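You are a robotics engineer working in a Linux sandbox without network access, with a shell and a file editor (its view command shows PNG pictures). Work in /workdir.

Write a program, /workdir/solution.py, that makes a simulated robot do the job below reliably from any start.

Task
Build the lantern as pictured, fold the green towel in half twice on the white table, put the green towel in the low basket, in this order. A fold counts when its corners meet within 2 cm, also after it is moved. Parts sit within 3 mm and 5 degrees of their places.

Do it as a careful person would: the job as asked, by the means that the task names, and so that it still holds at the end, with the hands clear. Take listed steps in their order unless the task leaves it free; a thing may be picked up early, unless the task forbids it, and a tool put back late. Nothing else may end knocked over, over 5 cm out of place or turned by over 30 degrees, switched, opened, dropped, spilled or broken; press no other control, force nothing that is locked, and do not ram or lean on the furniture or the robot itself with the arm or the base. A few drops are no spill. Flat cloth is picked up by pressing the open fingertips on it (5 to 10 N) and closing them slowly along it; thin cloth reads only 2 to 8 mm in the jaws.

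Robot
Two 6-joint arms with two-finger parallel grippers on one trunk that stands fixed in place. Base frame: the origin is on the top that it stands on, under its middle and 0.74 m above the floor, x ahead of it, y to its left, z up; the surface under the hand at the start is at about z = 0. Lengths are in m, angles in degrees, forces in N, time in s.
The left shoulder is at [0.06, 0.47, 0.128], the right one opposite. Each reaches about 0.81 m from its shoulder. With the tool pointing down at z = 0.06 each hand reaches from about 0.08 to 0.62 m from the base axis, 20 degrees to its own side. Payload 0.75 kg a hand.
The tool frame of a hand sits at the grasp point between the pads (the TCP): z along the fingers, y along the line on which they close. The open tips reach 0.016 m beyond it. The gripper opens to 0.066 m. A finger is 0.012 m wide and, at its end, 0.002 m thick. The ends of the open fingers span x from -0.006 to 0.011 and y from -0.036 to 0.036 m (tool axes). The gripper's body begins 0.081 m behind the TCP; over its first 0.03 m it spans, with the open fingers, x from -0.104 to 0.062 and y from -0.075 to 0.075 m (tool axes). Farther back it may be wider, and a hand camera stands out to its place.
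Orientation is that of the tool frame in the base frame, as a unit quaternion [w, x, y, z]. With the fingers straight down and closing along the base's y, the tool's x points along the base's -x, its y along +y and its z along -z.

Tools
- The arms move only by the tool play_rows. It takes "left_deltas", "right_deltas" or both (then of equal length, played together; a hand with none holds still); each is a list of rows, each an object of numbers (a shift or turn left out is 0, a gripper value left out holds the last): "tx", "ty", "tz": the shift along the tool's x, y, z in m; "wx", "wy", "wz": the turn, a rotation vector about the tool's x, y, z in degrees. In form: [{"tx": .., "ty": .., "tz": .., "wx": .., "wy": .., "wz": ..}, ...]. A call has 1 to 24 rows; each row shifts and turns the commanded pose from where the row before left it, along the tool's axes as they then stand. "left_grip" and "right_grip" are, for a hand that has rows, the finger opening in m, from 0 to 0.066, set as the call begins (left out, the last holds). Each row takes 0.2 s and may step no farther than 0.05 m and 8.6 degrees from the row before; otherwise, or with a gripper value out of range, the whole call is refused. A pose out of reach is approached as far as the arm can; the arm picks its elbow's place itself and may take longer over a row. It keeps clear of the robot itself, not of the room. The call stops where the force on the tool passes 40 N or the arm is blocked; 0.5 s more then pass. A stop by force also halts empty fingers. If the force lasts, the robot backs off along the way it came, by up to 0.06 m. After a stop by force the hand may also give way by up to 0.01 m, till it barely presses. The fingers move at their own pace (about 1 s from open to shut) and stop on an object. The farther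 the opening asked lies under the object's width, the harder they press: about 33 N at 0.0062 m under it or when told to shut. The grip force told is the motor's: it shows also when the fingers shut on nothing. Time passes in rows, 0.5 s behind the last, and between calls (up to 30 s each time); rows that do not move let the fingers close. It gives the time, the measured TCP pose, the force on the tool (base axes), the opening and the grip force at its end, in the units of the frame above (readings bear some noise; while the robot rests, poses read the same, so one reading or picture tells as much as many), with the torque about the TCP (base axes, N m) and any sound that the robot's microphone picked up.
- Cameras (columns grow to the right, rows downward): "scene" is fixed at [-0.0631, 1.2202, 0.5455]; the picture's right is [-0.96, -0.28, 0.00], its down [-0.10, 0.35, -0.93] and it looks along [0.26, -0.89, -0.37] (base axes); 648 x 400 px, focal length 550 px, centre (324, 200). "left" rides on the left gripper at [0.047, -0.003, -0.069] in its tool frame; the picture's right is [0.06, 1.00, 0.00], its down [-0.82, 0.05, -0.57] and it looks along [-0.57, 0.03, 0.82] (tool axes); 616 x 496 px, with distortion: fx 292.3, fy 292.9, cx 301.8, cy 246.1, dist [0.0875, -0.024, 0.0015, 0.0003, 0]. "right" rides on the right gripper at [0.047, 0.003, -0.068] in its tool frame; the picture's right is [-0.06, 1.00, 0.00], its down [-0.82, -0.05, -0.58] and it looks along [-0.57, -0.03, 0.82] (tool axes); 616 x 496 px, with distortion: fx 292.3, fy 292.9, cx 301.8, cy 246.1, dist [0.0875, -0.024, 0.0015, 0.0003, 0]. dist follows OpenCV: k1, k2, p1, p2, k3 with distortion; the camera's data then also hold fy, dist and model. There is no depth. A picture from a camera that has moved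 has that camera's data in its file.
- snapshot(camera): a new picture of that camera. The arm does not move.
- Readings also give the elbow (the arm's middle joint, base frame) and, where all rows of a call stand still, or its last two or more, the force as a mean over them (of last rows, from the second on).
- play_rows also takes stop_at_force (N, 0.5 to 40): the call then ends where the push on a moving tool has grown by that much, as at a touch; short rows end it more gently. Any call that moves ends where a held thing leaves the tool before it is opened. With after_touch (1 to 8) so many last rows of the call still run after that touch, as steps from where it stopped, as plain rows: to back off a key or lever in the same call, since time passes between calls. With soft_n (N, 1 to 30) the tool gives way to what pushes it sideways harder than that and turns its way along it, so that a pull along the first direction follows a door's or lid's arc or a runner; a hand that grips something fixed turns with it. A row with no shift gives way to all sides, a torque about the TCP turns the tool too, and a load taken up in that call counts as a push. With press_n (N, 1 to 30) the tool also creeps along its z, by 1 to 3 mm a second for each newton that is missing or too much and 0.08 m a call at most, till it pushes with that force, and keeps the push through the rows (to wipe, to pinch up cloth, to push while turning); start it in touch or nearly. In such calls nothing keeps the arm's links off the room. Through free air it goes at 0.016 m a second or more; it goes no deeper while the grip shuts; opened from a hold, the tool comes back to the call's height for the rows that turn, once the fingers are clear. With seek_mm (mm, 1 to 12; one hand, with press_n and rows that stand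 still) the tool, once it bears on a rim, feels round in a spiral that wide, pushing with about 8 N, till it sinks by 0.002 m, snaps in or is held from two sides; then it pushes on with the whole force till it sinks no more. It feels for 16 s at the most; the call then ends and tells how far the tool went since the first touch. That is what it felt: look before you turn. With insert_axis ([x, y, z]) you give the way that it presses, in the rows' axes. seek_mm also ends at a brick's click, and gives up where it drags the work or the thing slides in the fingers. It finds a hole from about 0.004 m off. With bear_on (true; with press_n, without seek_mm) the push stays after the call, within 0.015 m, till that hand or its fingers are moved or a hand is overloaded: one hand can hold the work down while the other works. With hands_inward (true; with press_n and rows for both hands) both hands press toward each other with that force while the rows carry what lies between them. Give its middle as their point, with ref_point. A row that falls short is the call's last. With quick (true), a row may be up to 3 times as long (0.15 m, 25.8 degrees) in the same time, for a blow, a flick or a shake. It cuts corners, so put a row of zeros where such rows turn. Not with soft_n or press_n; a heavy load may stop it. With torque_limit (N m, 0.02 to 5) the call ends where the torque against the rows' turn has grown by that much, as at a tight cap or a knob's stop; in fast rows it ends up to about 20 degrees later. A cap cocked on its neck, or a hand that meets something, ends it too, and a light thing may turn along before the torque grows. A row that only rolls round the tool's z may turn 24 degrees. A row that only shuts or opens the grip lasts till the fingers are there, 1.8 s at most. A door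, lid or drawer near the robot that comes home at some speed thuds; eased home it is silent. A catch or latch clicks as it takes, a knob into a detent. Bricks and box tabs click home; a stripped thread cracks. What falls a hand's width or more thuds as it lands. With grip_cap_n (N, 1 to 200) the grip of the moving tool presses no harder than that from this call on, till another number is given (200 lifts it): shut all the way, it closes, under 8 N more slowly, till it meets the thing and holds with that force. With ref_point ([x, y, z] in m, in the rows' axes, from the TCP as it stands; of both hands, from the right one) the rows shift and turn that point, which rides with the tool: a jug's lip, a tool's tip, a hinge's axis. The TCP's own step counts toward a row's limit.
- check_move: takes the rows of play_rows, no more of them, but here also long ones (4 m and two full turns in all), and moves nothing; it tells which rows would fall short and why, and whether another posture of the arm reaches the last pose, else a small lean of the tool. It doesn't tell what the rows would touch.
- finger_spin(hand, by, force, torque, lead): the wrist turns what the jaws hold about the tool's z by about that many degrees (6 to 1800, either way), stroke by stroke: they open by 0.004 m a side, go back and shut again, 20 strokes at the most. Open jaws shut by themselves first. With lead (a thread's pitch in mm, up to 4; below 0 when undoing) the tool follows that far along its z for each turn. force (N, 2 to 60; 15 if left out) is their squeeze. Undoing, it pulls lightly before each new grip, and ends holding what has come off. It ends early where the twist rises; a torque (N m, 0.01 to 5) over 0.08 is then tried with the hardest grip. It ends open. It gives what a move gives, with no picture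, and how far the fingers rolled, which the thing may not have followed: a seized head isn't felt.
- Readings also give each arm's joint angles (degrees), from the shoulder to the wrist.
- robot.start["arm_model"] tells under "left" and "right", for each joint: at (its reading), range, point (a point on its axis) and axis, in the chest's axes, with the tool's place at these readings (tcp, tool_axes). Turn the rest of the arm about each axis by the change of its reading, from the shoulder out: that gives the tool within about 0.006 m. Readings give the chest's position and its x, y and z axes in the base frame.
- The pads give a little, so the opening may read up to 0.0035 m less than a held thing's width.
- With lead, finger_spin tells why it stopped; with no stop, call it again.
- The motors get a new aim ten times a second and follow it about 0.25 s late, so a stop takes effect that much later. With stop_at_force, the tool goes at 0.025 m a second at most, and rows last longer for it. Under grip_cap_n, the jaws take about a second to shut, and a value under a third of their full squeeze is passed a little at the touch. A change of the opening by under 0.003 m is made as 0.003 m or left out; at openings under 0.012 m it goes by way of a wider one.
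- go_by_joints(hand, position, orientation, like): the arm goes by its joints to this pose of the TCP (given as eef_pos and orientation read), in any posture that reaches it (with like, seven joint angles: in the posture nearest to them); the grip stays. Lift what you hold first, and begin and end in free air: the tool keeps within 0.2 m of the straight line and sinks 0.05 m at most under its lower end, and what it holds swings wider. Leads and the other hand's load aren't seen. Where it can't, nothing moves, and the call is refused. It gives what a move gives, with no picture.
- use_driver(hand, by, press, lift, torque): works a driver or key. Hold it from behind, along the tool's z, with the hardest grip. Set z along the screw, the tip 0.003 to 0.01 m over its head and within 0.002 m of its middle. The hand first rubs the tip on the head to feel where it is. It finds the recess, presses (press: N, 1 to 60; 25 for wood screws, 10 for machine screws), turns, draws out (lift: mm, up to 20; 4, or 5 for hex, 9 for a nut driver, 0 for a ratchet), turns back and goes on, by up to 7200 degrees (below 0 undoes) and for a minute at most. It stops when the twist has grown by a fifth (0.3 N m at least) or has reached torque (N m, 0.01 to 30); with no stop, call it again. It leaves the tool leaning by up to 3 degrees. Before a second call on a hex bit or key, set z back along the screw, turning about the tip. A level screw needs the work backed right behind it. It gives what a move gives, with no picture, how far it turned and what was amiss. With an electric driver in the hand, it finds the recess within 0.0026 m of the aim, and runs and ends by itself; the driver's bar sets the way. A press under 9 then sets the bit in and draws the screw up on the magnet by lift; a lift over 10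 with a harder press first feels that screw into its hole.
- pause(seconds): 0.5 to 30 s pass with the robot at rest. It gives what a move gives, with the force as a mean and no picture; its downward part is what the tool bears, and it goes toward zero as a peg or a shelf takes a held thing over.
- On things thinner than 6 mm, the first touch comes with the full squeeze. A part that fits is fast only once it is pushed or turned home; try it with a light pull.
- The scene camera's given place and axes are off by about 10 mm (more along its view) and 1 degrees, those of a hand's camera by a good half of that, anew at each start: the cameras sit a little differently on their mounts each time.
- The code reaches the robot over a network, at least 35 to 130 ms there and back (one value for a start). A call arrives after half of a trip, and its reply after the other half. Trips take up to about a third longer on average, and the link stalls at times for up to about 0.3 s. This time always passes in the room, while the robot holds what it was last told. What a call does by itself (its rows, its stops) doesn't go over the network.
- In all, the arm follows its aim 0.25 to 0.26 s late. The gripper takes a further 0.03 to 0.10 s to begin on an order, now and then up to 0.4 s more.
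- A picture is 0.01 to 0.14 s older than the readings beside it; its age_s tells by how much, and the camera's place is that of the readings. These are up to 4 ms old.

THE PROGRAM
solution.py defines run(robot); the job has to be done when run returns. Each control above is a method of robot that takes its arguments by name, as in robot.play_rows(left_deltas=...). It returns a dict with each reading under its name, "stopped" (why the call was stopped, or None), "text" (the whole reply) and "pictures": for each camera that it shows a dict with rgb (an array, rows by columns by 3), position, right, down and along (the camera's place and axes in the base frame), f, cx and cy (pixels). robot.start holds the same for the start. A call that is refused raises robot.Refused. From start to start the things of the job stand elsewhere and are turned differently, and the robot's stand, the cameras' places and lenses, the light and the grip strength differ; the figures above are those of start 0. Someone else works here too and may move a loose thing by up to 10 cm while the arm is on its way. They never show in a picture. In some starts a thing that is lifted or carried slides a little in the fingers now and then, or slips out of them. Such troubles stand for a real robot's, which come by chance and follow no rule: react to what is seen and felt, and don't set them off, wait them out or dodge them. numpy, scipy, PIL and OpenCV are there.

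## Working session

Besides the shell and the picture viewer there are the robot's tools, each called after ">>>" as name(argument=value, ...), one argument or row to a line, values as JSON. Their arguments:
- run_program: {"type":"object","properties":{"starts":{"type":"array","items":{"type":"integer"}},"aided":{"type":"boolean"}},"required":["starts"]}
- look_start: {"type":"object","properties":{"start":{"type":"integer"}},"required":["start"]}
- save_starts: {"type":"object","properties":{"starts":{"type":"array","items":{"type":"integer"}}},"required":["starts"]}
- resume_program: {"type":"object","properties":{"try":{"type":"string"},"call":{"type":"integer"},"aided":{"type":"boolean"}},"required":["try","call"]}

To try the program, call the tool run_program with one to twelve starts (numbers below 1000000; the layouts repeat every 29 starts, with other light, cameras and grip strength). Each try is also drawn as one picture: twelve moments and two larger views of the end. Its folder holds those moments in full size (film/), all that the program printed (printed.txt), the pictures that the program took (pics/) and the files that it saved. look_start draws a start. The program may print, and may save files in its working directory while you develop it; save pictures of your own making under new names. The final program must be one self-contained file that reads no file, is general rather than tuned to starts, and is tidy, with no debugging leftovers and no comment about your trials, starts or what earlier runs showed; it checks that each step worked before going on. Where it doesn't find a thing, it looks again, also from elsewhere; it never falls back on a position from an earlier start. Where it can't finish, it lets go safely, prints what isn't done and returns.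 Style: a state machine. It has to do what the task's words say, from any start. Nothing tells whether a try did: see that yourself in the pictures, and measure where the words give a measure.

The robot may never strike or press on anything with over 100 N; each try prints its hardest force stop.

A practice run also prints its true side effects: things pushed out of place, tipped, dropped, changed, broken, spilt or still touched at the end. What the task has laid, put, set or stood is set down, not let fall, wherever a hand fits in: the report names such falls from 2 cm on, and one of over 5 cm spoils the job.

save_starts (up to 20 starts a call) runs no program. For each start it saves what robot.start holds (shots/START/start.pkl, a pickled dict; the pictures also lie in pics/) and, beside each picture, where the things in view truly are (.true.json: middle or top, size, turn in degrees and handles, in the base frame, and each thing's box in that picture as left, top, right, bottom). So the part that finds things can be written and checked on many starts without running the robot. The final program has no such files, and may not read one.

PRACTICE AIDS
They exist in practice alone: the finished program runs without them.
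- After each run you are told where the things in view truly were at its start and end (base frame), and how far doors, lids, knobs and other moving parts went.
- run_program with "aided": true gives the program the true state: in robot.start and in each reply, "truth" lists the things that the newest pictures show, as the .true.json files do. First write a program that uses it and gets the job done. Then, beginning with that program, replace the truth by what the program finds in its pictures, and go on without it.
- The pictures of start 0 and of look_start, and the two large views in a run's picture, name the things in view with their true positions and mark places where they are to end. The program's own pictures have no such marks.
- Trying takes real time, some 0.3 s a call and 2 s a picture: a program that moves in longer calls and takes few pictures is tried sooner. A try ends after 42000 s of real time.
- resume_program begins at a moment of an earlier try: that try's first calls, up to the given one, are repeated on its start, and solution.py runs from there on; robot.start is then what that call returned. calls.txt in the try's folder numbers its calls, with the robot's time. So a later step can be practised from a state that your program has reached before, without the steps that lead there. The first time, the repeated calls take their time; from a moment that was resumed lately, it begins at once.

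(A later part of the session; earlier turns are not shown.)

>>> run_program(
  starts=[416,417,418,419,420,421,422,423,424,425,426,427],
)

```text
start 416: the program ran to its end; ended at 790 s after 449 calls; force stops 0; side effects: none; picture: runs/228_start416/film.png
truly, at the start (base frame, m): lantern foot middle [0.25, 0.448, 0.015], turned -96.0 degrees; lantern cup middle [0.178, 0.316, 0.007], turned -46.0 degrees; lantern tealight middle [0.347, 0.594, 0.009], turned -167.0 degrees; lantern glass middle [0.366, 0.498, 0.035], turned 93.0 degrees; lantern band middle [0.582, 0.505, 0.008], turned 28.0 degrees; lantern crown middle [0.404, 0.37, 0.013], turned 5.0 degrees; green towel middle [0.371, 0.088, 0.004], its own corners [[0.237, -0.146, 0.003], [0.378, -0.021, 0.008], [0.489, 0.33, 0.003], [0.402, 0.147, 0.008]], 81% lying open; white table top [0.35, 0.1, 0.0], turned -90.0 degrees; low basket top [0.366, -0.256, 0.004], turned -89.0 degrees; parts bin middle [0.395, -0.46, 0.063], turned -90.0 degrees; low basket middle [0.366, -0.256, 0.034], turned -89.0 degrees; parts bin middle [0.65, -0.46, 0.063], turned -90.0 degrees; lid middle [0.7, -0.25, 0.249], turned -90.0 degrees; fabric softener middle [0.7, -0.25, 0.132], turned -90.0 degrees
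truly, at the end (base frame, m): lantern foot middle [0.229, 0.635, 0.015], turned -47.0 degrees; lantern glass middle [0.229, 0.636, 0.059], turned 172.0 degrees; lantern band middle [0.229, 0.637, 0.032], turned -160.0 degrees; lantern crown middle [0.228, 0.636, 0.1], turned 75.0 degrees; green towel middle [0.364, -0.249, 0.017], its own corners [[0.254, -0.182, 0.007], [0.242, -0.197, 0.015], [0.253, -0.186, 0.021], [0.257, -0.186, 0.026]], 27% lying open; white table top [0.35, 0.1, 0.0], turned -90.0 degrees; low basket top [0.366, -0.256, 0.004], turned -89.0 degrees; parts bin middle [0.395, -0.46, 0.063], turned -90.0 degrees; low basket middle [0.366, -0.256, 0.034], turned -89.0 degrees; parts bin middle [0.65, -0.46, 0.063], turned -90.0 degrees; lid middle [0.7, -0.25, 0.249], turned -90.0 degrees; laundry powder box middle [0.7, 0.45, 0.118], turned -90.0 degrees
truly, parts that move: washing machine start button slides from 0 (shut) to 2 (open) mm: -0 at the start, -0 to -0 on the way, -0 at the end; washing machine power button slides from 0 (shut) to 2 (open) mm: -0 at the start, -0 to -0 on the way, -0 at the end
Done.

start 417: the program ran to its end; ended at 737 s after 435 calls; force stops 0; side effects: none; picture: runs/228_start417/film.png
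truly, at the start (base frame, m): lantern foot middle [0.187, 0.151, 0.015], turned 120.0 degrees; lantern cup middle [0.524, 0.125, 0.007], turned -84.0 degrees; lantern tealight middle [0.304, 0.174, 0.009], turned 174.0 degrees; lantern glass middle [0.411, 0.269, 0.035], turned -107.0 degrees; lantern band middle [0.347, 0.455, 0.008], turned 5.0 degrees; lantern crown middle [0.53, 0.238, 0.013], turned -146.0 degrees; green towel middle [0.371, -0.112, 0.004], its own corners [[0.237, -0.346, 0.003], [0.378, -0.221, 0.008], [0.489, 0.13, 0.003], [0.402, -0.053, 0.008]], 81% lying open; white table top [0.35, -0.1, 0.0], turned -90.0 degrees; low basket top [0.377, -0.463, 0.004], turned -90.0 degrees; leaflet middle [0.661, -0.132, 0.133], turned -91.0 degrees; laundry powder box middle [0.7, 0.25, 0.118], turned -90.0 degrees; low basket middle [0.377, -0.463, 0.034], turned -90.0 degrees; parts bin middle [0.65, 0.46, 0.063], turned -90.0 degrees
truly, at the end (base frame, m): lantern glass middle [0.247, 0.386, 0.059], turned -97.0 degrees; lantern crown middle [0.247, 0.385, 0.1], turned -106.0 degrees; green towel middle [0.374, -0.454, 0.017], its own corners [[0.27, -0.395, 0.007], [0.265, -0.391, 0.013], [0.262, -0.38, 0.022], [0.268, -0.381, 0.027]], 28% lying open; white table top [0.35, -0.1, 0.0], turned -90.0 degrees; low basket top [0.377, -0.463, 0.004], turned -90.0 degrees; low basket middle [0.377, -0.463, 0.034], turned -90.0 degrees; parts bin middle [0.395, -0.66, 0.063], turned -90.0 degrees; lid middle [0.7, -0.45, 0.249], turned -90.0 degrees; washing machine start button middle [0.214, 0.745, 0.021], slid to -0.0 (shut 0.0, open 0.002); parts bin middle [0.65, 0.46, 0.063], turned -90.0 degrees; fabric softener middle [0.7, -0.45, 0.132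], turned -90.0 degrees
truly, parts that move: washing machine start button slides from 0 (shut) to 2 (open) mm: -0 at the start, -0 to -0 on the way, -0 at the end
place_foot: stopped in row 6 (left hand): the held thing left the tool
place_foot: the foot has been moved
pick_part: the fingers have missed the band
pick_part: stopped in row 5 (left hand): the held thing left the tool
Done.

start 418: the program ran to its end; ended at 654 s after 398 calls; force stops 0; side effects: none; picture: runs/228_start418/film.png
truly, at the start (base frame, m): lantern foot middle [0.16, 0.131, 0.015], turned -118.0 degrees; lantern cup middle [0.277, 0.189, 0.007], turned 27.0 degrees; lantern tealight middle [0.507, 0.171, 0.009], turned -15.0 degrees; lantern glass middle [0.342, 0.339, 0.035], turned 134.0 degrees; lantern band middle [0.543, 0.304, 0.008], turned -126.0 degrees; lantern crown middle [0.166, 0.352, 0.013], turned 25.0 degrees; green towel middle [0.328, -0.108, 0.004], its own corners [[0.206, -0.348, 0.003], [0.341, -0.216, 0.008], [0.435, 0.139, 0.003], [0.357, -0.047, 0.008]], 81% lying open; white table top [0.35, -0.1, 0.0], turned -90.0 degrees; low basket top [0.364, -0.454, 0.004], turned -88.0 degrees; leaflet middle [0.644, -0.091, 0.133], turned -88.0 degrees; laundry powder box middle [0.7, 0.25, 0.118], turned -90.0 degrees; low basket middle [0.364, -0.454, 0.034], turned -88.0 degrees
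truly, at the end (base frame, m): lantern foot middle [0.416, 0.435, 0.015], turned -48.0 degrees; lantern glass middle [0.416, 0.436, 0.059], turned 154.0 degrees; lantern band middle [0.417, 0.436, 0.032], turned -51.0 degrees; lantern crown middle [0.417, 0.436, 0.1], turned 65.0 degrees; green towel middle [0.352, -0.444, 0.016], its own corners [[0.242, -0.395, 0.007], [0.231, -0.4, 0.011], [0.224, -0.396, 0.015], [0.238, -0.389, 0.024]], 27% lying open; white table top [0.35, -0.1, 0.0], turned -90.0 degrees; low basket top [0.364, -0.454, 0.004], turned -88.0 degrees; low basket middle [0.364, -0.454, 0.034], turned -88.0 degrees; parts bin middle [0.395, -0.66, 0.063], turned -90.0 degrees; lid middle [0.7, -0.45, 0.249], turned -90.0 degrees; parts bin middle [0.65, 0.46, 0.063], turned -90.0 degrees; fabric softener middle [0.7, -0.45, 0.132], turned -90.0 degrees
truly, parts that move: washing machine start button slides from 0 (shut) to 2 (open) mm: -0 at the start, -0 to -0 on the way, -0 at the end
pick_part: the cup has been moved
Done.

start 419: the program ran to its end; ended at 636 s after 378 calls; force stops 0; side effects: none; picture: runs/228_start419/film.png
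truly, at the start (base frame, m): lantern foot middle [0.315, 0.181, 0.015], turned -98.0 degrees; lantern cup middle [0.3, 0.396, 0.007], turned 127.0 degrees; lantern tealight middle [0.38, 0.299, 0.009], turned 3.0 degrees; lantern glass middle [0.47, 0.228, 0.035], turned -88.0 degrees; lantern band middle [0.474, 0.323, 0.008], turned -30.0 degrees; lantern crown middle [0.202, 0.253, 0.013], turned -41.0 degrees; green towel middle [0.387, -0.113, 0.004], its own corners [[0.253, -0.347, 0.003], [0.394, -0.222, 0.008], [0.505, 0.129, 0.003], [0.418, -0.054, 0.008]], 81% lying open; white table top [0.35, -0.1, 0.0], turned -90.0 degrees; low basket top [0.399, -0.453, 0.004], turned -90.0 degrees; leaflet middle [0.648, -0.105, 0.133], turned -93.0 degrees; low basket middle [0.399, -0.453, 0.034], turned -90.0 degrees; laundry powder box middle [0.7, 0.25, 0.118], turned -90.0 degrees
truly, at the end (base frame, m): lantern foot middle [0.406, 0.432, 0.015], turned -58.0 degrees; lantern glass middle [0.406, 0.432, 0.059], turned -59.0 degrees; lantern band middle [0.407, 0.432, 0.032], turned -26.0 degrees; lantern crown middle [0.406, 0.432, 0.1], turned 10.0 degrees; green towel middle [0.401, -0.452, 0.017], its own corners [[0.297, -0.38, 0.007], [0.293, -0.382, 0.013], [0.298, -0.376, 0.019], [0.304, -0.372, 0.023]], 27% lying open; white table top [0.35, -0.1, 0.0], turned -90.0 degrees; low basket top [0.399, -0.453, 0.004], turned -90.0 degrees; low basket middle [0.399, -0.453, 0.034], turned -90.0 degrees; parts bin middle [0.395, -0.66, 0.063], turned -90.0 degrees; lid middle [0.7, -0.45, 0.249], turned -90.0 degrees; parts bin middle [0.65, 0.46, 0.063], turned -90.0 degrees; fabric softener middle [0.7, -0.45, 0.132], turned -90.0 degrees
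truly, parts that move: washing machine start button slides from 0 (shut) to 2 (open) mm: -0 at the start, -0 to -0 on the way, -0 at the end
pick_part: the fingers have missed the band
Done.

start 420: the program ran to its end; ended at 678 s after 405 calls; force stops 0; side effects: none; picture: runs/228_start420/film.png
truly, at the start (base frame, m): lantern foot middle [0.416, 0.208, 0.015], turned -89.0 degrees; lantern cup middle [0.208, 0.188, 0.007], turned -88.0 degrees; lantern tealight middle [0.214, 0.041, 0.009], turned 145.0 degrees; lantern glass middle [0.154, 0.304, 0.035], turned 5.0 degrees; lantern band middle [0.316, 0.342, 0.008], turned 150.0 degrees; lantern crown middle [0.524, 0.315, 0.013], turned 101.0 degrees; green towel middle [0.388, -0.112, 0.004], its own corners [[0.251, -0.344, 0.003], [0.394, -0.221, 0.008], [0.509, 0.128, 0.003], [0.42, -0.054, 0.008]], 81% lying open; white table top [0.35, -0.1, 0.0], turned -90.0 degrees; leaflet middle [0.654, -0.117, 0.133], turned -86.0 degrees; low basket middle [0.405, -0.469, 0.034], turned -91.0 degrees; laundry powder box middle [0.7, 0.25, 0.118], turned -90.0 degrees
truly, at the end (base frame, m): lantern foot middle [0.405, 0.434, 0.015], turned -59.0 degrees; lantern glass middle [0.404, 0.434, 0.059], turned 65.0 degrees; lantern band middle [0.405, 0.434, 0.032], turned -174.0 degrees; lantern crown middle [0.405, 0.435, 0.1], turned -179.0 degrees; green towel middle [0.398, -0.469, 0.016], its own corners [[0.284, -0.415, 0.007], [0.28, -0.408, 0.012], [0.282, -0.403, 0.017], [0.297, -0.4, 0.024]], 28% lying open; white table top [0.35, -0.1, 0.0], turned -90.0 degrees; low basket top [0.405, -0.469, 0.004], turned -91.0 degrees; low basket middle [0.405, -0.469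, 0.034], turned -91.0 degrees; parts bin middle [0.395, -0.66, 0.063], turned -90.0 degrees; parts bin middle [0.65, 0.46, 0.063], turned -90.0 degrees; fabric softener middle [0.7, -0.45, 0.132], turned -90.0 degrees
truly, parts that move: washing machine start button slides from 0 (shut) to 2 (open) mm: -0 at the start, -0 to -0 on the way, -0 at the end
Done.

start 421: the program ran to its end; ended at 799 s after 464 calls; force stops 0; side effects: none; picture: runs/228_start421/film.png
truly, at the start (base frame, m): lantern foot middle [0.107, 0.121, 0.015], turned 91.0 degrees; lantern cup middle [0.212, 0.229, 0.007], turned 178.0 degrees; lantern tealight middle [0.297, 0.203, 0.009], turned 147.0 degrees; lantern glass middle [0.401, 0.209, 0.035], turned 47.0 degrees; lantern band middle [0.45, 0.375, 0.008], turned 133.0 degrees; lantern crown middle [0.33, 0.401, 0.013], turned 67.0 degrees; green towel middle [0.371, -0.112, 0.004], its own corners [[0.238, -0.346, 0.003], [0.378, -0.221, 0.008], [0.489, 0.13, 0.003], [0.402, -0.053, 0.008]], 81% lying open; white table top [0.35, -0.1, 0.0], turned -90.0 degrees; low basket top [0.41, -0.461, 0.004], turned -89.0 degrees; leaflet middle [0.629, -0.094, 0.133], turned -90.0 degrees; low basket middle [0.41, -0.461, 0.034], turned -89.0 degrees; laundry powder box middle [0.7, 0.25, 0.118], turned -90.0 degrees
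truly, at the end (base frame, m): lantern foot middle [0.413, 0.481, 0.015], turned 92.0 degrees; lantern glass middle [0.413, 0.482, 0.059], turned 26.0 degrees; lantern band middle [0.414, 0.482, 0.032], turned 68.0 degrees; lantern crown middle [0.413, 0.482, 0.1], turned 7.0 degrees; green towel middle [0.41, -0.453, 0.017], its own corners [[0.308, -0.386, 0.007], [0.303, -0.379, 0.013], [0.299, -0.384, 0.017], [0.305, -0.379, 0.027]], 27% lying open; white table top [0.35, -0.1, 0.0], turned -90.0 degrees; low basket top [0.41, -0.461, 0.004], turned -89.0 degrees; low basket middle [0.41, -0.461, 0.034], turned -89.0 degrees; parts bin middle [0.395, -0.66, 0.063], turned -90.0 degrees; lid middle [0.7, -0.45, 0.249], turned -90.0 degrees; parts bin middle [0.65, 0.46, 0.063], turned -90.0 degrees; fabric softener middle [0.7, -0.45, 0.132], turned -90.0 degrees
truly, parts that move: washing machine start button slides from 0 (shut) to 2 (open) mm: -0 at the start, -0 to -0 on the way, -0 at the end
check_part: the tealight does not sit in its place
pick_part: the fingers have missed the band
Done.

start 422: the program ran to its end; ended at 645 s after 386 calls; force stops 0; side effects: none; picture: runs/228_start422/film.png
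truly, at the start (base frame, m): lantern foot middle [0.123, 0.089, 0.015], turned 93.0 degrees; lantern cup middle [0.277, 0.417, 0.007], turned -162.0 degrees; lantern tealight middle [0.242, 0.203, 0.009], turned -162.0 degrees; lantern glass middle [0.499, 0.201, 0.035], turned -82.0 degrees; lantern band middle [0.317, 0.298, 0.008], turned 112.0 degrees; lantern crown middle [0.159, 0.291, 0.013], turned -77.0 degrees; green towel middle [0.371, -0.112, 0.004], its own corners [[0.238, -0.346, 0.003], [0.378, -0.221, 0.008], [0.489, 0.13, 0.003], [0.402, -0.053, 0.008]], 81% lying open; white table top [0.35, -0.1, 0.0], turned -90.0 degrees; low basket top [0.363, -0.461, 0.004], turned -87.0 degrees; leaflet middle [0.627, -0.117, 0.133], turned -91.0 degrees; low basket middle [0.363, -0.461, 0.034], turned -87.0 degrees; laundry powder box middle [0.7, 0.25, 0.118], turned -90.0 degrees
truly, at the end (base frame, m): lantern foot middle [0.388, 0.416, 0.015], turned 163.0 degrees; lantern glass middle [0.388, 0.416, 0.059], turned -52.0 degrees; lantern band middle [0.389, 0.417, 0.032], turned 125.0 degrees; lantern crown middle [0.389, 0.417, 0.1], turned -26.0 degrees; green towel middle [0.365, -0.458, 0.016], its own corners [[0.258, -0.406, 0.007], [0.247, -0.4, 0.012], [0.245, -0.397, 0.018], [0.257, -0.394, 0.025]], 27% lying open; white table top [0.35, -0.1, 0.0], turned -90.0 degrees; low basket top [0.363, -0.461, 0.004], turned -87.0 degrees; low basket middle [0.363, -0.461, 0.034], turned -87.0 degrees; parts bin middle [0.395, -0.66, 0.063], turned -90.0 degrees; lid middle [0.7, -0.45, 0.249], turned -90.0 degrees; washing machine start button middle [0.213, 0.745, 0.021], slid to -0.0 (shut 0.0, open 0.002); parts bin middle [0.65, 0.46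, 0.063], turned -90.0 degrees; fabric softener middle [0.7, -0.45, 0.132], turned -90.0 degrees
truly, parts that move: washing machine start button slides from 0 (shut) to 2 (open) mm: -0 at the start, -0 to -0 on the way, -0 at the end
Done.

start 423: the program ran to its end; ended at 771 s after 455 calls; force stops 0; side effects: none; picture: runs/228_start423/film.png
truly, at the start (base frame, m): lantern foot middle [0.127, 0.131, 0.015], turned -65.0 degrees; lantern cup middle [0.387, 0.302, 0.007], turned -59.0 degrees; lantern tealight middle [0.173, 0.39, 0.009], turned 112.0 degrees; lantern glass middle [0.5, 0.312, 0.035], turned -112.0 degrees; lantern band middle [0.266, 0.301, 0.008], turned 157.0 degrees; lantern crown middle [0.335, 0.166, 0.013], turned 155.0 degrees; green towel middle [0.381, -0.114, 0.004], its own corners [[0.229, -0.336, 0.003], [0.38, -0.224, 0.008], [0.519, 0.117, 0.003], [0.418, -0.058, 0.008]], 81% lying open; white table top [0.35, -0.1, 0.0], turned -90.0 degrees; leaflet middle [0.643, -0.122, 0.133], turned -83.0 degrees; low basket middle [0.369, -0.461, 0.034], turned -90.0 degrees; laundry powder box middle [0.7, 0.25, 0.118], turned -90.0 degrees
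truly, at the end (base frame, m): lantern foot middle [0.325, 0.412, 0.015], turned -4.0 degrees; lantern glass middle [0.325, 0.412, 0.059], turned -101.0 degrees; lantern band middle [0.324, 0.412, 0.032], turned 172.0 degrees; lantern crown middle [0.325, 0.413, 0.1], turned -175.0 degrees; green towel middle [0.359, -0.464, 0.019], its own corners [[0.262, -0.409, 0.007], [0.247, -0.41, 0.011], [0.252, -0.386, 0.008], [0.261, -0.38, 0.012]], 27% lying open; white table top [0.35, -0.1, 0.0], turned -90.0 degrees; low basket top [0.369, -0.461, 0.004], turned -90.0 degrees; low basket middle [0.369, -0.461, 0.034], turned -90.0 degrees; parts bin middle [0.395, -0.66, 0.063], turned -90.0 degrees; parts bin middle [0.65, 0.46, 0.063], turned -90.0 degrees; fabric softener middle [0.7, -0.45, 0.132], turned -90.0 degrees
truly, parts that move: washing machine start button slides from 0 (shut) to 2 (open) mm: -0 at the start, -0 to -0 on the way, -0 at the end
survey: some of the lantern's parts are not in sight
survey: some of the lantern's parts are not in sight
Done.

start 424: the program ran to its end; ended at 776 s after 460 calls; force stops 0; side effects: none; picture: runs/228_start424/film.png
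truly, at the start (base frame, m): lantern foot middle [0.22, 0.243, 0.015], turned 10.0 degrees; lantern cup middle [0.56, 0.276, 0.007], turned 143.0 degrees; lantern tealight middle [0.473, 0.512, 0.009], turned -40.0 degrees; lantern glass middle [0.501, 0.367, 0.035], turned 1.0 degrees; lantern band middle [0.318, 0.545, 0.008], turned 138.0 degrees; lantern crown middle [0.392, 0.353, 0.013], turned -160.0 degrees; green towel middle [0.371, -0.012, 0.004], its own corners [[0.237, -0.246, 0.003], [0.378, -0.121, 0.008], [0.489, 0.23, 0.003], [0.402, 0.047, 0.008]], 81% lying open; white table top [0.35, 0.0, 0.0], turned -90.0 degrees; low basket top [0.39, -0.364, 0.004], turned -91.0 degrees; parts bin middle [0.395, -0.56, 0.063], turned -90.0 degrees; low basket middle [0.39, -0.364, 0.034], turned -91.0 degrees; parts bin middle [0.65, -0.56, 0.063], turned -90.0 degrees; lid middle [0.7, -0.35, 0.249], turned -90.0 degrees; fabric softener middle [0.7, -0.35, 0.132], turned -90.0 degrees; laundry powder box middle [0.7, 0.35, 0.118], turned -90.0 degrees
truly, at the end (base frame, m): lantern foot middle [0.413, 0.462, 0.015], turned 70.0 degrees; lantern glass middle [0.413, 0.462, 0.059], turned 11.0 degrees; lantern band middle [0.413, 0.463, 0.032], turned 124.0 degrees; lantern crown middle [0.412, 0.462, 0.1], turned 161.0 degrees; green towel middle [0.397, -0.358, 0.016], its own corners [[0.289, -0.299, 0.007], [0.28, -0.305, 0.009], [0.275, -0.3, 0.018], [0.29, -0.293, 0.024]], 28% lying open; white table top [0.35, 0.0, 0.0], turned -90.0 degrees; low basket top [0.39, -0.364, 0.004], turned -91.0 degrees; low basket middle [0.39, -0.364, 0.034], turned -91.0 degrees; parts bin middle [0.395, -0.56, 0.063], turned -90.0 degrees; lid middle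 [0.7, -0.35, 0.249], turned -90.0 degrees; fabric softener middle [0.7, -0.35, 0.132], turned -90.0 degrees; laundry powder box middle [0.7, 0.35, 0.118], turned -90.0 degrees
fit_part: the tealight does not go in
even_in_basket: the fingers find nothing to rest on
Done.

start 425: the program ran to its end; ended at 962 s after 549 calls; force stops 0; side effects: none; picture: runs/228_start425/film.png
truly, at the start (base frame, m): lantern foot middle [0.106, 0.314, 0.015], turned 138.0 degrees; lantern cup middle [0.279, 0.53, 0.007], turned 154.0 degrees; lantern tealight middle [0.551, 0.475, 0.009], turned -55.0 degrees; lantern glass middle [0.467, 0.395, 0.035], turned 24.0 degrees; lantern band middle [0.285, 0.616, 0.008], turned -81.0 degrees; lantern crown middle [0.273, 0.359, 0.013], turned 15.0 degrees; green towel middle [0.384, 0.084, 0.004], its own corners [[0.235, -0.141, 0.003], [0.385, -0.026, 0.008], [0.519, 0.317, 0.003], [0.42, 0.14, 0.008]], 81% lying open; white table top [0.35, 0.1, 0.0], turned -90.0 degrees; low basket top [0.371, -0.259, 0.004], turned -92.0 degrees; parts bin middle [0.395, -0.46, 0.063], turned -90.0 degrees; low basket middle [0.371, -0.259, 0.034], turned -92.0 degrees; parts bin middle [0.65, -0.46, 0.063], turned -90.0 degrees; fabric softener middle [0.7, -0.25, 0.132], turned -90.0 degrees; laundry powder box middle [0.7, 0.45, 0.118], turned -90.0 degrees
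truly, at the end (base frame, m): lantern foot middle [0.406, 0.6, 0.015], turned -121.0 degrees; lantern glass middle [0.407, 0.6, 0.059], turned 57.0 degrees; lantern band middle [0.406, 0.601, 0.032], turned -84.0 degrees; lantern crown middle [0.408, 0.6, 0.1], turned 55.0 degrees; green towel middle [0.258, 0.2, 0.006], its own corners [[0.184, -0.012, 0.003], [0.231, -0.049, 0.005], [0.172, 0.405, 0.014], [0.178, 0.429, 0.008]], 54% lying open; white table top [0.35, 0.1, 0.0], turned -90.0 degrees; low basket top [0.371, -0.259, 0.004], turned -92.0 degrees; parts bin middle [0.395, -0.46, 0.063], turned -90.0 degrees; low basket middle [0.371, -0.259, 0.034], turned -92.0 degrees; parts bin middle [0.65, -0.46, 0.063], turned -90.0 degrees; lid middle [0.7, -0.25, 0.249], turned -90.0 degrees; laundry powder box middle [0.7, 0.45, 0.118], turned -90.0 degrees
pick_part: the tealight has been moved
pick_part: the glass is not held as it should be
put_back: stopped in row 1 (left hand): the held thing left the tool
pick_part: stopped in row 3 (left hand): the held thing left the tool
check_fold: the corners do not meet
open_fold: the fingers have missed the towel
check_fold: the corners do not meet
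open_fold: the fingers have missed the towel
check_fold: the corners do not meet
open_fold: the fingers have missed the towel
check_fold: a corner of the fold is not to be seen
check_fold: a corner of the fold is not to be seen
check_fold: a corner of the fold is not to be seen
Not done: the towel is not folded twice; the towel is not in the basket

start 426: the program ran to its end; ended at 702 s after 406 calls; force stops 0; side effects: none; picture: runs/228_start426/film.png
truly, at the start (base frame, m): lantern foot middle [0.299, 0.406, 0.015], turned 133.0 degrees; lantern cup middle [0.338, 0.16, 0.007], turned 165.0 degrees; lantern tealight middle [0.367, 0.3, 0.009], turned 78.0 degrees; lantern glass middle [0.567, 0.192, 0.035], turned 173.0 degrees; lantern band middle [0.455, 0.354, 0.008], turned 94.0 degrees; lantern crown middle [0.441, 0.171, 0.013], turned -93.0 degrees; green towel middle [0.384, -0.1, 0.004], its own corners [[0.233, -0.323, 0.003], [0.384, -0.21, 0.008], [0.521, 0.132, 0.003], [0.42, -0.044, 0.008]], 82% lying open; white table top [0.35, -0.1, 0.0], turned -90.0 degrees; low basket top [0.397, -0.458, 0.004], turned -91.0 degrees; leaflet middle [0.645, -0.099, 0.133], turned -88.0 degrees; laundry powder box middle [0.7, 0.25, 0.118], turned -90.0 degrees; parts bin middle [0.65, 0.46, 0.063], turned -90.0 degrees; low basket middle [0.397, -0.458, 0.034], turned -91.0 degrees
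truly, at the end (base frame, m): lantern foot middle [0.301, 0.405, 0.015], turned 133.0 degrees; lantern glass middle [0.301, 0.406, 0.059], turned -137.0 degrees; lantern band middle [0.302, 0.405, 0.032], turned 97.0 degrees; lantern crown middle [0.301, 0.406, 0.1], turned -73.0 degrees; green towel middle [0.386, -0.458, 0.017], its own corners [[0.283, -0.386, 0.007], [0.275, -0.386, 0.012], [0.283, -0.382, 0.02], [0.285, -0.38, 0.025]], 26% lying open; white table top [0.35, -0.1, 0.0], turned -90.0 degrees; low basket top [0.397, -0.458, 0.004], turned -91.0 degrees; low basket middle [0.397, -0.458, 0.034], turned -91.0 degrees; parts bin middle [0.395, -0.66, 0.063], turned -90.0 degrees; parts bin middle [0.65, 0.46, 0.063], turned -90.0 degrees; fabric softener middle [0.7, -0.45, 0.132], turned -90.0 degrees
truly, parts that move: washing machine start button slides from 0 (shut) to 2 (open) mm: -0 at the start, -0 to -0 on the way, -0 at the end
pick_part: the fingers do not get down beside the glass
Done.

start 427: the program ran to its end; ended at 743 s after 443 calls; force stops 0; side effects: none; picture: runs/228_start427/film.png
truly, at the start (base frame, m): lantern foot middle [0.119, 0.318, 0.015], turned 5.0 degrees; lantern cup middle [0.241, 0.079, 0.007], turned 42.0 degrees; lantern tealight middle [0.21, 0.383, 0.009], turned 93.0 degrees; lantern glass middle [0.519, 0.24, 0.035], turned -7.0 degrees; lantern band middle [0.409, 0.28, 0.008], turned 72.0 degrees; lantern crown middle [0.259, 0.266, 0.013], turned -70.0 degrees; green towel middle [0.375, -0.123, 0.004], its own corners [[0.245, -0.359, 0.003], [0.384, -0.232, 0.008], [0.49, 0.12, 0.003], [0.406, -0.064, 0.008]], 81% lying open; white table top [0.35, -0.1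, 0.0], turned -90.0 degrees; low basket top [0.399, -0.456, 0.004], turned -87.0 degrees; laundry powder box middle [0.7, 0.25, 0.118], turned -90.0 degrees; parts bin middle [0.65, 0.46, 0.063], turned -90.0 degrees; leaflet middle [0.628, -0.101, 0.133], turned -91.0 degrees
truly, at the end (base frame, m): lantern foot middle [0.324, 0.404, 0.015], turned 55.0 degrees; lantern glass middle [0.325, 0.404, 0.059], turned 3.0 degrees; lantern band middle [0.325, 0.403, 0.032], turned 86.0 degrees; lantern crown middle [0.325, 0.405, 0.1], turned -40.0 degrees; green towel middle [0.385, -0.457, 0.016], its own corners [[0.281, -0.4, 0.007], [0.266, -0.4, 0.01], [0.269, -0.391, 0.019], [0.279, -0.392, 0.024]], 28% lying open; white table top [0.35, -0.1, 0.0], turned -90.0 degrees; low basket top [0.399, -0.456, 0.004], turned -87.0 degrees; low basket middle [0.399, -0.456, 0.034], turned -87.0 degrees; parts bin middle [0.395, -0.66, 0.063], turned -90.0 degrees; lid middle [0.7, -0.45, 0.249], turned -90.0 degrees; parts bin middle [0.65, 0.46, 0.063], turned -90.0 degrees; fabric softener middle [0.7, -0.45, 0.132], turned -90.0 degrees
truly, parts that move: washing machine start button slides from 0 (shut) to 2 (open) mm: -0 at the start, -0 to -0 on the way, -0 at the end
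Done.
```

```bash
cd /workdir && cp solution.py final_228.py && cp -r src bak_src_25 && cat dev/pm.py && ls runs/228_start425/pics | grep png | tail -40 | tr '\n' ' ' && tail -n 5 runs/228_start425/calls.txt && ls runs/228_start423/pics | grep png | tail -22 | tr '\n' ' '
```

```text
import sys,glob,cv2,numpy as np
run,cols,k=sys.argv[1],int(sys.argv[2]),float(sys.argv[3]); ims=[]
for n in sys.argv[4:]:
    im=cv2.imread(glob.glob('/workdir/runs/%s/pics/%03d_*.png'%(run,int(n)))[0]); im=cv2.resize(cv2.rotate(im,cv2.ROTATE_180),None,fx=k,fy=k,interpolation=cv2.INTER_AREA)
    im=np.uint8(np.clip(im*(215/np.percentile(im,95)),0,255)); cv2.putText(im,n,(4,16),0,0.55,(0,255,255),1); ims.append(im)
ims+=[ims[0]*0]*(-len(ims)%cols); cv2.imwrite('/workdir/out/m.png',np.vstack([np.hstack(ims[i:i+cols]) for i in range(0,len(ims),cols)]))
334_left.png 346_right.png 347_left.png 354_left.png 356_left.png 359_right.png 363_left.png 365_right.png 367_left.png 369_right.png 384_left.png 428_left.png 431_right.png 435_right.png 437_left.png 439_right.png 452_left.png 496_left.png 498_left.png 501_left.png 503_left.png 505_right.png 507_left.png 509_right.png 524_left.png 569_left.png 571_left.png 573_left.png 575_left.png 578_right.png 581_left.png 583_left.png 585_left.png 587_left.png 589_right.png 592_left.png 594_left.png 596_left.png 598_left.png 600_right.png 545 951.6 s snapshot
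546 955.5 s play_rows
547 955.6 s snapshot
548 957.4 s play_rows
549 961.8 s play_rows
417_left.png 424_left.png 427_right.png 430_left.png 432_right.png 434_left.png 437_left.png 454_left.png 459_left.png 461_left.png 463_left.png 467_right.png 468_right.png 470_right.png 471_right.png 473_right.png 486_right.png 490_right.png 496_right.png 498_right.png 500_right.png 501_right.png 
```

View /workdir/runs/228_start425/film.png

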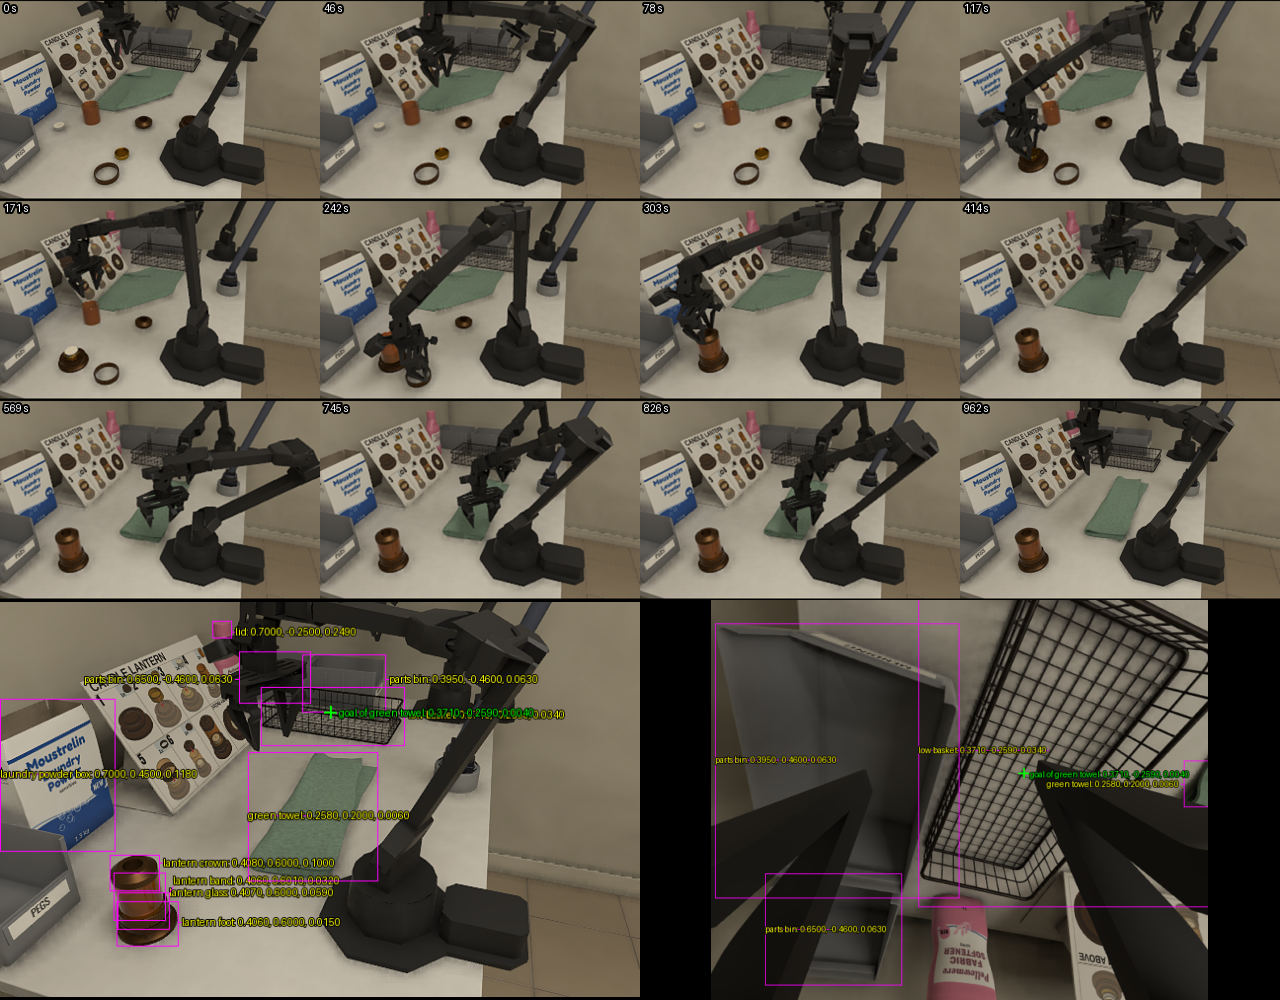

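```bash
cd /workdir && ls runs/228_start425/pics | grep png | tail -52 | head -13| tr '\n' ' '; python3 dev/pm.py 228_start425 4 0.62 346 347 354 356 359 363 365 367 369 384 428 431 435 437 439 452; sed -n 325,410p runs/228_start425/calls.txt | tr '\n' ';'
```

```text
262_right.png 265_left.png 267_left.png 270_right.png 292_left.png 295_right.png 299_left.png 301_left.png 316_left.png 319_right.png 322_left.png 324_right.png 334_left.png 325 549.3 s play_rows;326 549.4 s snapshot;327 553.3 s play_rows;328 555.5 s play_rows;329 556.9 s play_rows;330 557.7 s play_rows;331 558.5 s play_rows;332 559.3 s play_rows;333 560.1 s play_rows;334 564.1 s play_rows;335 566.3 s play_rows;336 568.5 s play_rows;337 569.7 s play_rows;338 572.5 s play_rows;339 574.2 s play_rows;340 574.4 s snapshot;341 576.0 s play_rows;342 577.0 s play_rows;343 578.0 s play_rows;344 579.0 s play_rows;345 580.0 s play_rows;346 580.8 s play_rows;347 583.8 s play_rows;348 586.0 s play_rows;349 588.2 s play_rows;350 589.5 s play_rows;351 591.6 s play_rows;352 594.3 s play_rows;353 596.6 s play_rows;354 597.8 s play_rows;355 600.0 s play_rows;356 602.6 s play_rows;357 604.8 s play_rows;358 606.0 s play_rows;359 608.2 s play_rows;360 610.8 s play_rows;361 613.0 s play_rows;362 614.0 s play_rows;363 616.2 s play_rows;364 618.8 s play_rows;365 621.0 s play_rows;366 622.2 s play_rows;367 624.4 s play_rows;368 627.0 s play_rows;369 629.2 s play_rows;370 630.4 s play_rows;371 632.6 s play_rows;372 635.2 s play_rows;373 637.4 s play_rows;374 638.6 s play_rows;375 641.0 s play_rows;376 643.4 s play_rows;377 645.0 s play_rows;378 647.0 s play_rows;379 648.6 s play_rows;380 653.1 s play_rows;381 655.8 s play_rows;382 655.9 s snapshot;383 657.5 s play_rows;384 661.1 s play_rows;385 661.2 s snapshot;386 664.9 s play_rows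;387 668.9 s play_rows;388 669.0 s snapshot;389 672.3 s play_rows;390 672.4 s snapshot;391 674.9 s play_rows;392 675.0 s snapshot;393 678.8 s play_rows;394 680.3 s play_rows;395 681.1 s play_rows;396 681.9 s play_rows;397 682.7 s play_rows;398 683.5 s play_rows;399 687.5 s play_rows;400 689.7 s play_rows;401 691.9 s play_rows;402 693.1 s play_rows;403 695.5 s play_rows;404 697.2 s play_rows;405 697.4 s snapshot;406 699.2 s play_rows;407 700.2 s play_rows;408 701.2 s play_rows;409 702.2 s play_rows;410 703.2 s play_rows;
```

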